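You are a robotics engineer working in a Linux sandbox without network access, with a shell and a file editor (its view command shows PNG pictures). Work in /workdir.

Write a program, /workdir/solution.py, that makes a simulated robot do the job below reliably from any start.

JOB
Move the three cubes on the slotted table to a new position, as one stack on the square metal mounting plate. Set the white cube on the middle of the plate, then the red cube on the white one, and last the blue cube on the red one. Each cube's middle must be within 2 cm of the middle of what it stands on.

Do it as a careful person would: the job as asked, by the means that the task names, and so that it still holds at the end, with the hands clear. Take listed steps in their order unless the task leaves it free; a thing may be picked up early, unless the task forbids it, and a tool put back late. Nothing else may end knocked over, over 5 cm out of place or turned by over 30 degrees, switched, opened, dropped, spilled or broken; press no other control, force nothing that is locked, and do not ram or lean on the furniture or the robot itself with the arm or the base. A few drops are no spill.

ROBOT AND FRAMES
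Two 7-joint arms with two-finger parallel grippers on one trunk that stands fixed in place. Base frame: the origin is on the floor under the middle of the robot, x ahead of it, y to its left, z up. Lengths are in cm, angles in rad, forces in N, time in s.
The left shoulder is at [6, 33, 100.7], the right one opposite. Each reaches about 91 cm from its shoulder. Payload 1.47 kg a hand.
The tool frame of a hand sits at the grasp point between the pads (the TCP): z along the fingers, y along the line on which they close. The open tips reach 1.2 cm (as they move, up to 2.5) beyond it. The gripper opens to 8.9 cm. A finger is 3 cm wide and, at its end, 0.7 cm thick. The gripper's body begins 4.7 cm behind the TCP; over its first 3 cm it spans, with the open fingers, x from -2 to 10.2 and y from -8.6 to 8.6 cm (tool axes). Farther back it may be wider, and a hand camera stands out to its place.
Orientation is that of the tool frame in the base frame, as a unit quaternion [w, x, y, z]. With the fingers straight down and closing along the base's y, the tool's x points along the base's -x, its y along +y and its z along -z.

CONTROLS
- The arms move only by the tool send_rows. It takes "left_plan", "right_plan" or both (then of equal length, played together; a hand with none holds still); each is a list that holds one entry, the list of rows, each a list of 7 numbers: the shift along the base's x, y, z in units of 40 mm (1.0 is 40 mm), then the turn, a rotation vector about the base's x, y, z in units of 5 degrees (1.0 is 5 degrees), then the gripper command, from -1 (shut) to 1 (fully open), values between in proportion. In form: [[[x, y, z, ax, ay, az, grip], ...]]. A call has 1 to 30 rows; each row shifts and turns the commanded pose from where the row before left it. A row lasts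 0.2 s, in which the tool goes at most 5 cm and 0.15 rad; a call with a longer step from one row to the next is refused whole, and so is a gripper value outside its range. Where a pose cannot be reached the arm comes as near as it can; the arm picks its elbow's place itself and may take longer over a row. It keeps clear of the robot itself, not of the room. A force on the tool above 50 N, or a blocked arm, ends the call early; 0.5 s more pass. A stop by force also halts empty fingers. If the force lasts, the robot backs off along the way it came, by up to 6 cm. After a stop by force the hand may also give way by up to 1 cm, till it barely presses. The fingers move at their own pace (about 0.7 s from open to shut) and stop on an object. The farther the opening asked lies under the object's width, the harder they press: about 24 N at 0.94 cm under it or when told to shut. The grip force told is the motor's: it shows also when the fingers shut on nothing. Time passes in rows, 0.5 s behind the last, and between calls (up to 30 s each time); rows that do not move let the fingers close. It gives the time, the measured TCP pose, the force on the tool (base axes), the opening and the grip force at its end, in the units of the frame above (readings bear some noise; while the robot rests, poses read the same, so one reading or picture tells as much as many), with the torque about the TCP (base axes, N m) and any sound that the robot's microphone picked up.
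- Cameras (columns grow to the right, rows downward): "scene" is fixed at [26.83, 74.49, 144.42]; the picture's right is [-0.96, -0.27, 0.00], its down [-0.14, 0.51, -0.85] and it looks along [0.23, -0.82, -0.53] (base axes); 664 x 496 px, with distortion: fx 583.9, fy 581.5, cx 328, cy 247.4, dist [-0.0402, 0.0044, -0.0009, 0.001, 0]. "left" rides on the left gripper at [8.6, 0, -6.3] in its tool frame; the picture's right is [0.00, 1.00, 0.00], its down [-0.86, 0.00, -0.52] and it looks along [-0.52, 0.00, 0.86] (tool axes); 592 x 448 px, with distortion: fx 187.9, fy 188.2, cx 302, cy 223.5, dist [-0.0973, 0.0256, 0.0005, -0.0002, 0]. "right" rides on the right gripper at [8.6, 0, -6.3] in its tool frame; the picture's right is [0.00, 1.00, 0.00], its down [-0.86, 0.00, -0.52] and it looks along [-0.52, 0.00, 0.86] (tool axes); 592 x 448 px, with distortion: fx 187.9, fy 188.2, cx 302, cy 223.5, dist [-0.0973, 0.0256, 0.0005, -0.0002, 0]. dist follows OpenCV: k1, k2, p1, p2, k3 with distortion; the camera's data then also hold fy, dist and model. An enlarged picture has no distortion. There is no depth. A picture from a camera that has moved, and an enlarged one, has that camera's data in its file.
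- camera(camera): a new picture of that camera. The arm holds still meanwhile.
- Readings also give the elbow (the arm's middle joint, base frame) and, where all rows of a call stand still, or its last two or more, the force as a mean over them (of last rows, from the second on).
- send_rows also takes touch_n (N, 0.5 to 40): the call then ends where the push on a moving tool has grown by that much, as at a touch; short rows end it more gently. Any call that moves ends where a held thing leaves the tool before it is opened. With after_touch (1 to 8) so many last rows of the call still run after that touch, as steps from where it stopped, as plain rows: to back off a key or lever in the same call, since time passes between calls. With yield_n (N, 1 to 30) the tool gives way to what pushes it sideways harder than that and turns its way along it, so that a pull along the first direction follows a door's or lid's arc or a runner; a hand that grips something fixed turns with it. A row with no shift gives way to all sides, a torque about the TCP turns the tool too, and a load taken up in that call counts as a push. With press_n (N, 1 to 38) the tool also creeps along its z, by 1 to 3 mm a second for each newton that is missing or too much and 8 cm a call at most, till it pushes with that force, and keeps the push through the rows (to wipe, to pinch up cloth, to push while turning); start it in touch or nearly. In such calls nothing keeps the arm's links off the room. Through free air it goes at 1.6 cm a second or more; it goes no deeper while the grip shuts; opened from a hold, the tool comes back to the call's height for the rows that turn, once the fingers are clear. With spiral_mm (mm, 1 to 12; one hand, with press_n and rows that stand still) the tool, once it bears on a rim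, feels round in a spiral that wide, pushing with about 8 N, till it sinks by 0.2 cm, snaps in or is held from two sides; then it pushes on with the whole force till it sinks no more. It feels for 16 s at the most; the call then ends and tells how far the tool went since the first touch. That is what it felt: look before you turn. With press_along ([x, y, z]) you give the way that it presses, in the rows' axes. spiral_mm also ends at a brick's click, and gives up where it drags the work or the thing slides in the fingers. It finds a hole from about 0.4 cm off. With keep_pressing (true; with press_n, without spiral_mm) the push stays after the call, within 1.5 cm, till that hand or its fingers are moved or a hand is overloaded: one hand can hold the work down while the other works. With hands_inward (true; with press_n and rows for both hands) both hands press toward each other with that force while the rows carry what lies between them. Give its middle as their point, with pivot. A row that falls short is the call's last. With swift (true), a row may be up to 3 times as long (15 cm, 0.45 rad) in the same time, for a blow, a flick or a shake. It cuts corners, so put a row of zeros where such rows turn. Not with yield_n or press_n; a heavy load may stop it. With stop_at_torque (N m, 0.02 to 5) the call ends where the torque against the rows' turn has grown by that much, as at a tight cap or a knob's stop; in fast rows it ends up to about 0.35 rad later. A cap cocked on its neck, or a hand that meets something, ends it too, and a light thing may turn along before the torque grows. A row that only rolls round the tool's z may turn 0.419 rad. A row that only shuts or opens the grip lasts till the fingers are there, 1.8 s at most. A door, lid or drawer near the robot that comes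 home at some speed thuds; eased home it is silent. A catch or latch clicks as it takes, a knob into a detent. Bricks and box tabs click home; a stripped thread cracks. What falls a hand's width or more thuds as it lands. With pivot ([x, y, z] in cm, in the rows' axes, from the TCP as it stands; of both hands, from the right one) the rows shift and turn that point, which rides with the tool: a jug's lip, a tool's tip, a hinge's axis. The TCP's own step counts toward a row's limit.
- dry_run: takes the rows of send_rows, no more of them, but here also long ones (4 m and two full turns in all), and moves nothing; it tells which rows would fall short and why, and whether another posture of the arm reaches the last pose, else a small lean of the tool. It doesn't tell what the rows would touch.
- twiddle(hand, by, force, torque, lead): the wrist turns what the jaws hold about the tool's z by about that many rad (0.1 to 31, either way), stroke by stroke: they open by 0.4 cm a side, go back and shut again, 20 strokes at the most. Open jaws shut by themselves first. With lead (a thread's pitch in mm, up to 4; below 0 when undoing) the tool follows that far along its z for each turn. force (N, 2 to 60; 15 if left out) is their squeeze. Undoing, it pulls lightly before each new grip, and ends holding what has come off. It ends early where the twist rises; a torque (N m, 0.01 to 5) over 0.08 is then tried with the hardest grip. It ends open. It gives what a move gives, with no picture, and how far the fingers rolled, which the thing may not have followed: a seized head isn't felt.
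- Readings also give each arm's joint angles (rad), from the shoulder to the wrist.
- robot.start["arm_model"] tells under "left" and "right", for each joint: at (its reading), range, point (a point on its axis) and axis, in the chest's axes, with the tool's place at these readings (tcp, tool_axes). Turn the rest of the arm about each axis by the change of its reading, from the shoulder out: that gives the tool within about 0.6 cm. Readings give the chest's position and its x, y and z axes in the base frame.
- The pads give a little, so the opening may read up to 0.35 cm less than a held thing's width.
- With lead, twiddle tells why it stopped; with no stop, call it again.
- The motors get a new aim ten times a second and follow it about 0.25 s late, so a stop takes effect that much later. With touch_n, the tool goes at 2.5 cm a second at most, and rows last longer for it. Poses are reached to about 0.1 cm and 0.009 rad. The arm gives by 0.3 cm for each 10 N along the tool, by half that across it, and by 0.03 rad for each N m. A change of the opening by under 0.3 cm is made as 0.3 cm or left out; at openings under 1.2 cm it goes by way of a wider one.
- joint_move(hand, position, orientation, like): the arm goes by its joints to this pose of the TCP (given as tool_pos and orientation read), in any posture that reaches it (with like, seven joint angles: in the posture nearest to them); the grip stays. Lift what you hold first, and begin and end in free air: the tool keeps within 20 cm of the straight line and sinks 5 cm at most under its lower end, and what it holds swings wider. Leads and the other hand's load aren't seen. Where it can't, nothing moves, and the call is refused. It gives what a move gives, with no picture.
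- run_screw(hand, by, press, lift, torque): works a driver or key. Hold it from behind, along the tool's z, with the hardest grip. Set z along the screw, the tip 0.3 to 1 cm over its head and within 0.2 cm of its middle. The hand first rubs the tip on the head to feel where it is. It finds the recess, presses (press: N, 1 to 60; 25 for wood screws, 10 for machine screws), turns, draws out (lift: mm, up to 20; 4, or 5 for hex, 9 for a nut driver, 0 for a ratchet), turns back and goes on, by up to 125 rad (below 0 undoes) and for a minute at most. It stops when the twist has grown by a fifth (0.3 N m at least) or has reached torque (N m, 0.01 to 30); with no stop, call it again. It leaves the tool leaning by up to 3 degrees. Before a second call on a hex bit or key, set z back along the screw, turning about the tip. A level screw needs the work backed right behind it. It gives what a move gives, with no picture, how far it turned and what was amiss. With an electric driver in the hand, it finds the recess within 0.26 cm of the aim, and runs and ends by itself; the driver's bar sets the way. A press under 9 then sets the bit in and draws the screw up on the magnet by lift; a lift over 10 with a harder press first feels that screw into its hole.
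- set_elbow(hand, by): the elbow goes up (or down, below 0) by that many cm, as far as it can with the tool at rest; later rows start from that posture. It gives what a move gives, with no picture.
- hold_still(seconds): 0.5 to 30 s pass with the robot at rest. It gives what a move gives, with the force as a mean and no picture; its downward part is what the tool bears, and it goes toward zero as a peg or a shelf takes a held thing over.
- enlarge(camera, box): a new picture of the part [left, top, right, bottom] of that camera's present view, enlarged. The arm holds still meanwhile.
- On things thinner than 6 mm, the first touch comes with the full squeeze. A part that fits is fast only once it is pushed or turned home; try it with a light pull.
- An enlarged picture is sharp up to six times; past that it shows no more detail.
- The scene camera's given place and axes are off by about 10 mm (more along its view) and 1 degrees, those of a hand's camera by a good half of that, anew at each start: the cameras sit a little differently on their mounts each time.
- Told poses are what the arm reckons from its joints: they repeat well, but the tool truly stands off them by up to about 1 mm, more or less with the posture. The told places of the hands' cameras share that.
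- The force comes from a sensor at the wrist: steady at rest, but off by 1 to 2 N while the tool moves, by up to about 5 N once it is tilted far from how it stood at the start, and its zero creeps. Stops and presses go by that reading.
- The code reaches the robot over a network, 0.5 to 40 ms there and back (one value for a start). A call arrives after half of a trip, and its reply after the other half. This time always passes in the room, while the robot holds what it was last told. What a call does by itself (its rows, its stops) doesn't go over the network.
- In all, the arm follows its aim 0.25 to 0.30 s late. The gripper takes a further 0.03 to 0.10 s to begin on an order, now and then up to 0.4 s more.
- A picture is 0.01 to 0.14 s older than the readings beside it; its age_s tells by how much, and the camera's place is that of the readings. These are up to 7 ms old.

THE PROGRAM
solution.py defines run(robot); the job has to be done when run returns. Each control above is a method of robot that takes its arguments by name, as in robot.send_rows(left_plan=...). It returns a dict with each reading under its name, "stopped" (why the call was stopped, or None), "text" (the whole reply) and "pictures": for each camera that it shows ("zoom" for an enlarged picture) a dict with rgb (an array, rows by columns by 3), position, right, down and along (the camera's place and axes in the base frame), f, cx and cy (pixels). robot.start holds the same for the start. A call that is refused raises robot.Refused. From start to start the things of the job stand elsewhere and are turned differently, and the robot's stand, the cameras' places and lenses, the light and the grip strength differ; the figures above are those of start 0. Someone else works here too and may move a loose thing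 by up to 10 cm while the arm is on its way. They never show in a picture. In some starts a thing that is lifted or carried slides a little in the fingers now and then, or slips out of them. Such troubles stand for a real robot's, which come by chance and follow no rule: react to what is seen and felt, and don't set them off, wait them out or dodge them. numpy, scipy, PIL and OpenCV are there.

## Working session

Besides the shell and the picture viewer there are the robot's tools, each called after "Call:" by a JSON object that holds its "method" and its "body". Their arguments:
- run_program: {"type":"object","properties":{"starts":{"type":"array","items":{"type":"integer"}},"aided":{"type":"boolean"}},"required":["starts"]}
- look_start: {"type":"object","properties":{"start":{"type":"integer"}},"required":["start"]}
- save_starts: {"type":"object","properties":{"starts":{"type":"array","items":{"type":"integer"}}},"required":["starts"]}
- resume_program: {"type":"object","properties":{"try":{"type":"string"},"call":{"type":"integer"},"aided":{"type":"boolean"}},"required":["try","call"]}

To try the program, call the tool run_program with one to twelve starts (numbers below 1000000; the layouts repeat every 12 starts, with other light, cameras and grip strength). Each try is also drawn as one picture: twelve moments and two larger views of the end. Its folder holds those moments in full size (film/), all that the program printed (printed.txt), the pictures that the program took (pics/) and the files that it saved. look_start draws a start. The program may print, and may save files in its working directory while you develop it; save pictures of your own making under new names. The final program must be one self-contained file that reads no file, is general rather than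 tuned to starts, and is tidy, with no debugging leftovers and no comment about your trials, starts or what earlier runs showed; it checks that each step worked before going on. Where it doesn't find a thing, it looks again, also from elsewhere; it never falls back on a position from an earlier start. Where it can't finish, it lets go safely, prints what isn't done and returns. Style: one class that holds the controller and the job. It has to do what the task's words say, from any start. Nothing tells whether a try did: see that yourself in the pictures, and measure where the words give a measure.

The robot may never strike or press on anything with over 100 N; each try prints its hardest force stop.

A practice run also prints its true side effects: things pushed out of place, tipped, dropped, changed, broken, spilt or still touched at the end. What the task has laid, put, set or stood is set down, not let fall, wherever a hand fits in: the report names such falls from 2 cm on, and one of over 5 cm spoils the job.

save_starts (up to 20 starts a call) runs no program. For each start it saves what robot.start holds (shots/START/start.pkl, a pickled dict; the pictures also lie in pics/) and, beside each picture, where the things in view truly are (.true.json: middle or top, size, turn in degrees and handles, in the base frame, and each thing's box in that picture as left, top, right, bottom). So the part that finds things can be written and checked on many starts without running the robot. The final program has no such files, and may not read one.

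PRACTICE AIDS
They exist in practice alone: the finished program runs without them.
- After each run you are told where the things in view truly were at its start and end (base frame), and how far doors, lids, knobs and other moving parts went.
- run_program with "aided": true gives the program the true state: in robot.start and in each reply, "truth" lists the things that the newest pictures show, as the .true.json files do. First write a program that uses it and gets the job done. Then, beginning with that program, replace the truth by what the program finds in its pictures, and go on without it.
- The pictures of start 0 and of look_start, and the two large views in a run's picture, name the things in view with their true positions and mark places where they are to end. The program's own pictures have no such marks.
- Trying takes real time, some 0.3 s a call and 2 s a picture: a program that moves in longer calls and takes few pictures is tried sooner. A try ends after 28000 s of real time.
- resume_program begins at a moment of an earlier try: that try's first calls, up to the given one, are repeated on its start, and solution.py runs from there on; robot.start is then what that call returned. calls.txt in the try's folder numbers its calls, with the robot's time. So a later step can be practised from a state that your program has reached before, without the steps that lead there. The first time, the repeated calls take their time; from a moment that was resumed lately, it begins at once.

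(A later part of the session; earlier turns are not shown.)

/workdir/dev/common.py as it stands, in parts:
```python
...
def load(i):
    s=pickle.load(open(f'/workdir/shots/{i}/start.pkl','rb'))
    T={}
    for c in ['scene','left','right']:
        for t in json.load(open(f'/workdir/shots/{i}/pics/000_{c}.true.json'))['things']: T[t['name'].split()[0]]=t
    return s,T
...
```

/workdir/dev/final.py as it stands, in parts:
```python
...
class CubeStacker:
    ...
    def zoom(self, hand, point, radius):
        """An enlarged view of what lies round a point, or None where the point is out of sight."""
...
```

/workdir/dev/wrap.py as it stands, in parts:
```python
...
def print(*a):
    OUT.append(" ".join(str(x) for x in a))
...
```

```bash
cd /workdir; sed -n 28,50p runs/011_start48213/calls.txt | cut -c1-260; ls runs/011_start48213/pics | head -8; cat runs/011_start48213/pics/$(ls runs/011_start48213/pics | grep json | tail -1)
```

```text
28 44.3 s dry_run
29 48.4 s send_rows
30 48.5 s enlarge
31 48.8 s enlarge
32 49.1 s enlarge
33 49.6 s enlarge
34 50.9 s send_rows
35 54.8 s send_rows
36 54.9 s enlarge
37 57.0 s send_rows
38 58.2 s send_rows
39 58.2 s enlarge
40 58.6 s dry_run
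41 61.2 s send_rows
42 61.2 s enlarge
43 61.5 s enlarge
44 63.6 s send_rows
45 63.6 s enlarge
46 67.1 s send_rows
47 69.5 s send_rows
48 69.6 s enlarge
49 71.1 s send_rows
50 72.1 s send_rows
000_left.json
000_left.png
000_right.json
000_right.png
000_scene.json
000_scene.png
006_zoom.json
006_zoom.png
{"position": [48.89, 6.84, 115.33], "right": [-0.8699, 0.4933, 0.0002], "down": [0.3718, 0.6552, 0.6576], "along": [0.3242, 0.5721, -0.7534], "f": 817.5, "cx": 307.2, "cy": 391.3, "age_s": 0.048}
```

```bash
cd /workdir; cat runs/012_start500011/printed.txt | head; cat > dev/t_slide.py <<'P'
import glob,json,re,numpy as np
START={4:([58.7,-25.6],[59.8,-6.2],[61,-14],[56.5,19.9]),5:([64,-21.5],[47.7,-21.9],[78.7,-11.8],[61.5,24.9]),
6:([83.8,-9.3],[51.1,4.9],[62.7,-22.9],[66.5,24.9]),7:([58.3,-4.6],[41.2,7.5],[56.1,-14.7],[61.5,24.9]),
8:([49.9,-3.2],[73.9,-2.7],[53.3,-19.5],[61.5,24.9]),9:([48.4,-12.3],[47.7,4.3],[57.5,-9.9],[56.5,19.9]),
10:([46.6,-10.1],[63.7,.4],[31.3,-8.1],[56.5,24.9]),11:([78.1,-25.8],[33.5,2.7],[41.7,-1.4],[56.5,19.9]),
0:([77.6,-14.1],[47.8,1.6],[76.9,-2.1],[61.5,24.9]),1:([51.5,-27.7],[39.1,-7.8],[71.6,2.2],[61.5,19.9]),
2:([67.2,-22.8],[81.3,11.1],[43.7,.8],[66.5,24.9]),3:([58.2,-8.7],[73.7,-6.9],[35,-16.5],[56.5,24.9])}
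for d in sorted(glob.glob('runs/01[012]_*')):
    s=int(d.split('start')[1]); L=START[s%12]
    Z=[json.load(open(f)) for f in sorted(glob.glob(d+'/pics/*zoom.json'))]
    P=np.array([z['position'] for z in Z]); A=np.array([z['along'] for z in Z])
    def near(p):
        v=np.array(p)-P; r=np.linalg.norm(v,axis=1); off=np.linalg.norm(np.cross(v,A),axis=1)
        ok=(off<2.2)&((v*A).sum(1)>0); return r[ok].min() if ok.any() else np.nan
    g=[near([*L[k],87.5]) for k in range(3)]; e=[near([*L[3],89+5*k]) for k in range(3)]
    print(d[5:].ljust(18),len(Z),'camera-to-cube at grasp',np.round(g,1),'at set-down',np.round(e,1),'<-- slide' if np.nanmax(np.subtract(e,g))>.5 else '')
P
python dev/t_slide.py; cmp solution.py dev/final.py && echo same
```

```text
The stack stands. Off the middle of what they stand on: white 0.0 cm, red 0.1 cm, blue 0.1 cm
010_start1300      37 camera-to-cube at grasp [ nan 16.6 19.4] at set-down [15.2 14.9 10. ] 
010_start1301      44 camera-to-cube at grasp [ nan 17.2  nan] at set-down [15.2 14.7 15. ] 
010_start1302      53 camera-to-cube at grasp [ nan 16.4 16.4] at set-down [14.7 14.5 14.8] 
010_start1303      34 camera-to-cube at grasp [16.2 16.4 17.1] at set-down [14.6 13.9  7.3] 
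010_start1304      36 camera-to-cube at grasp [16.5  nan 17.3] at set-down [15.2 15.  10. ] 
010_start1305      39 camera-to-cube at grasp [16.4 16.4 16.5] at set-down [15.1 14.6  3. ] 
010_start1306      37 camera-to-cube at grasp [16.5 16.5 16.5] at set-down [14.5 14.8  7.5] 
010_start1307      34 camera-to-cube at grasp [19.6 16.6 16.6] at set-down [14.9 14.7  9.7] 
010_start1308      49 camera-to-cube at grasp [19.5 16.4  nan] at set-down [14.7 15.  22.4] 
010_start1309      34 camera-to-cube at grasp [ nan 16.5  nan] at set-down [14.9 14.4  9.5] 
010_start1310      46 camera-to-cube at grasp [16.5  nan 16.6] at set-down [15.2 14.6 14.9] 
010_start1311      35 camera-to-cube at grasp [16.5  nan 16.4] at set-down [15.1 14.8 15.1] 
011_start173451    35 camera-to-cube at grasp [16.4  nan 16.4] at set-down [15.3 14.   9.1] 
011_start265528    37 camera-to-cube at grasp [19.5 16.6 19.4] at set-down [14.6 14.9  7.1] 
011_start37405     43 camera-to-cube at grasp [ nan 16.5  nan] at set-down [15.1 14.4  9.4] 
011_start412007    34 camera-to-cube at grasp [19.6 16.5 16.6] at set-down [14.9 15.3 15.1] 
011_start48213     39 camera-to-cube at grasp [16.5 16.5 17.2] at set-down [14.8 14.5  3.2] 
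011_start551909    44 camera-to-cube at grasp [ nan 17.2 19.3] at set-down [15.1 14.2  9.3] 
011_start640226    46 camera-to-cube at grasp [16.5  nan 16.4] at set-down [15.3 15.8 15.7] 
011_start730114    37 camera-to-cube at grasp [16.5 16.5 16.3] at set-down [14.6 13.7  8.8] 
011_start820336    37 camera-to-cube at grasp [ nan 16.5  nan] at set-down [14.6 14.8  9.8] 
011_start88346     46 camera-to-cube at grasp [16.5  nan 16.5] at set-down [15.2 15.  10.1] 
011_start9175      34 camera-to-cube at grasp [16.7 16.7 17.1] at set-down [14.8 15.  15.8] 
011_start999120    47 camera-to-cube at grasp [19.3 16.5  nan] at set-down [14.5 14.8 10.9] 
012_start500000    36 camera-to-cube at grasp [16.6  nan  nan] at set-down [15.3 15.4 17.1] 
012_start500001    39 camera-to-cube at grasp [16.5 16.6 16.5] at set-down [14.5 14.4  3.3] 
012_start500002    37 camera-to-cube at grasp [16.6 16.6 16.5] at set-down [15.2 14.4  9.4] 
012_start500003    36 camera-to-cube at grasp [19.3 16.4 16.4] at set-down [14.5 13.6  7.3] 
012_start500004    49 camera-to-cube at grasp [19.6 16.6  nan] at set-down [14.8 15.1 22.3] 
012_start500005    34 camera-to-cube at grasp [ nan 16.6  nan] at set-down [14.8 14.9  9.9] 
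012_start500006    47 camera-to-cube at grasp [16.5  nan 16.3] at set-down [15.2 13.3  2.9] 
012_start500007    35 camera-to-cube at grasp [16.6  nan 16.6] at set-down [15.2 14.4  9.4] 
012_start500008    37 camera-to-cube at grasp [19.4 16.3 19.3] at set-down [14.2 14.6  6.9] 
012_start500009    44 camera-to-cube at grasp [nan 17. nan] at set-down [15.  13.   8.1] 
012_start500010    52 camera-to-cube at grasp [ nan 16.5 16.6] at set-down [14.7 14.8 10.6] 
012_start500011    34 camera-to-cube at grasp [16.4 16.5 17.1] at set-down [14.9 14.4  9.5] 
same
```

View /workdir/runs/012_start500009/film.png

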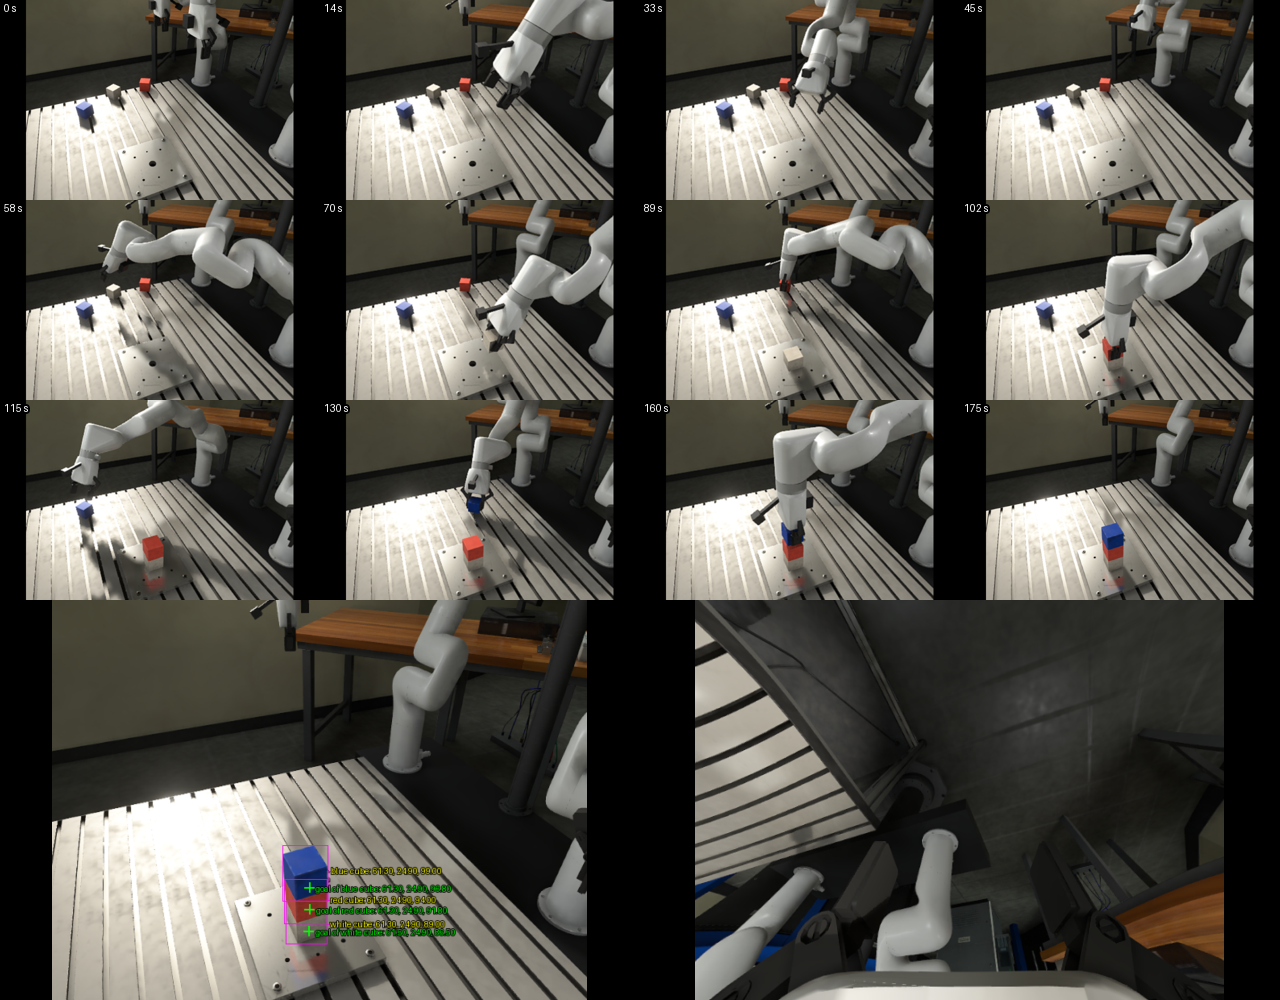

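```bash
cd /workdir; python - <<'P'
import re
s=open('dev/t_slide.py').read()
head=s[:s.index("for d in sorted")]
body='''
M=np.eye(4); M[:3,:3]=np.c_[[0,1,0],[-.857,0,-.515],[-.515,0,.857]]; M[:3,3]=[8.6,0,-6.3]
n=0; moved=0
for d in sorted(glob.glob('runs/01[012]_*')):
    s=int(d.split('start')[1]); L=START[s%12]; T=[]
    for f in sorted(glob.glob(d+'/pics/*zoom.json')):
        z=json.load(open(f)); C=np.eye(4); C[:3,:3]=np.c_[z['right'],z['down'],z['along']]; C[:3,3]=z['position']
        T.append(M@np.linalg.inv(C))
    T=np.array(T)
    def load(p,k):
        v=(T@[*p,1])[:,:3]; v=v[(abs(v[:,0])<2.5)&(abs(v[:,1])<1.5)&(v[:,2]>-1.5)&(v[:,2]<4.5)]
        return v[k,2] if len(v) else np.nan
    g=np.array([load([*L[k],87.5],0) for k in range(3)]); e=np.array([load([*L[3],89+5*k],-1) for k in range(3)])
    n+=np.nanmax(e-g)>.5; moved+=np.isnan(g).any()
    print(d[5:].ljust(18),'cube along fingers at grasp',g.round(1),'at set-down',e.round(1),'<-- slide %.1f'%np.nanmax(e-g) if np.nanmax(e-g)>.5 else '')
print('tries with a slide over 0.5 cm:',n,' tries with a cube not grasped at its start place:',moved)
'''
open('dev/t_slide.py','w').write(head+body)
P
python dev/t_slide.py; grep -L "The stack stands" runs/01[012]_*/printed.txt; grep -l Setback runs/01[012]_*/printed.txt; cmp solution.py dev/final.py && echo same; awk 'length>120' solution.py | wc -l
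```

```text
010_start1300      cube along fingers at grasp [0.6 0.6 0.7] at set-down [1.  1.2 1.1] <-- slide 0.6
010_start1301      cube along fingers at grasp [0.6 0.7 0.4] at set-down [0.6 0.7 0.6] 
010_start1302      cube along fingers at grasp [0.4 0.4 0.7] at set-down [1.8 0.5 0.5] <-- slide 1.3
010_start1303      cube along fingers at grasp [0.3 0.3 0.3] at set-down [0.3 0.3 0.3] 
010_start1304      cube along fingers at grasp [0.5 0.5 0.5] at set-down [0.6 1.2 1.1] <-- slide 0.7
010_start1305      cube along fingers at grasp [0.4 0.4 0.4] at set-down [0.5 1.  0.4] <-- slide 0.6
010_start1306      cube along fingers at grasp [0.6 0.4 0.6] at set-down [1.2 0.5 1.1] <-- slide 0.6
010_start1307      cube along fingers at grasp [0.5 0.7 0.4] at set-down [0.5 0.7 0.4] 
010_start1308      cube along fingers at grasp [0.7 0.6 0.3] at set-down [1.9 0.7 0.5] <-- slide 1.2
010_start1309      cube along fingers at grasp [0.5 0.5 0.5] at set-down [0.4 0.6 0.4] 
010_start1310      cube along fingers at grasp [0.6 0.6 0.4] at set-down [0.6 0.6 0.5] 
010_start1311      cube along fingers at grasp [0.6 0.6 0.5] at set-down [0.6 0.6 0.6] 
011_start173451    cube along fingers at grasp [0.5 0.5 0.3] at set-down [0.6 0.8 1.6] <-- slide 1.3
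011_start265528    cube along fingers at grasp [0.5 0.3 0.6] at set-down [0.6 0.3 0.5] 
011_start37405     cube along fingers at grasp [0.6 0.5 0.5] at set-down [1.1 1.  0.5] <-- slide 0.5
011_start412007    cube along fingers at grasp [0.6 0.6 0.5] at set-down [0.7 0.7 1.2] <-- slide 0.7
011_start48213     cube along fingers at grasp [0.5 0.7 0.4] at set-down [0.6 0.7 1.1] <-- slide 0.6
011_start551909    cube along fingers at grasp [0.4 0.5 0.5] at set-down [0.5 0.6 0.6] 
011_start640226    cube along fingers at grasp [0.4 0.4 0.4] at set-down [1.3 0.2 1.8] <-- slide 1.4
011_start730114    cube along fingers at grasp [0.5 0.4 0.4] at set-down [0.6 0.5 0.5] 
011_start820336    cube along fingers at grasp [0.5 0.4 0.5] at set-down [0.6 0.5 0.7] 
011_start88346     cube along fingers at grasp [0.6 0.6 0.5] at set-down [0.6 0.6 1.2] <-- slide 0.7
011_start9175      cube along fingers at grasp [0.6 0.6 0.5] at set-down [0.6 0.7 0.6] 
011_start999120    cube along fingers at grasp [0.3 0.4 0.4] at set-down [0.5 0.4 0.5] 
012_start500000    cube along fingers at grasp [0.7 0.5 0.7] at set-down [0.8 0.8 1.9] <-- slide 1.2
012_start500001    cube along fingers at grasp [0.5 0.4 0.2] at set-down [0.6 0.4 0.3] 
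012_start500002    cube along fingers at grasp [0.6 0.6 0.6] at set-down [1.2 2.5 1.5] <-- slide 2.0
012_start500003    cube along fingers at grasp [0.4 0.5 0.3] at set-down [0.4 0.5 0.5] 
012_start500004    cube along fingers at grasp [0.4 0.7 0.5] at set-down [0.7 0.7 0.5] 
012_start500005    cube along fingers at grasp [0.6 0.5 0.5] at set-down [0.6 0.6 0.6] 
012_start500006    cube along fingers at grasp [0.4 0.5 0.4] at set-down [0.5 0.5 0.6] 
012_start500007    cube along fingers at grasp [0.5 0.4 0.4] at set-down [0.6 0.5 0.5] 
012_start500008    cube along fingers at grasp [0.5 0.  0.4] at set-down [0.5 0.1 0.5] 
012_start500009    cube along fingers at grasp [0.2 0.3 0.3] at set-down [0.5 0.6 0. ] 
012_start500010    cube along fingers at grasp [0.6 0.6 0.5] at set-down [0.6 0.6 0.6] 
012_start500011    cube along fingers at grasp [0.6 0.7 0.6] at set-down [0.7 0.8 0.6] 
tries with a slide over 0.5 cm: 14  tries with a cube not grasped at its start place: 0
same
0
```

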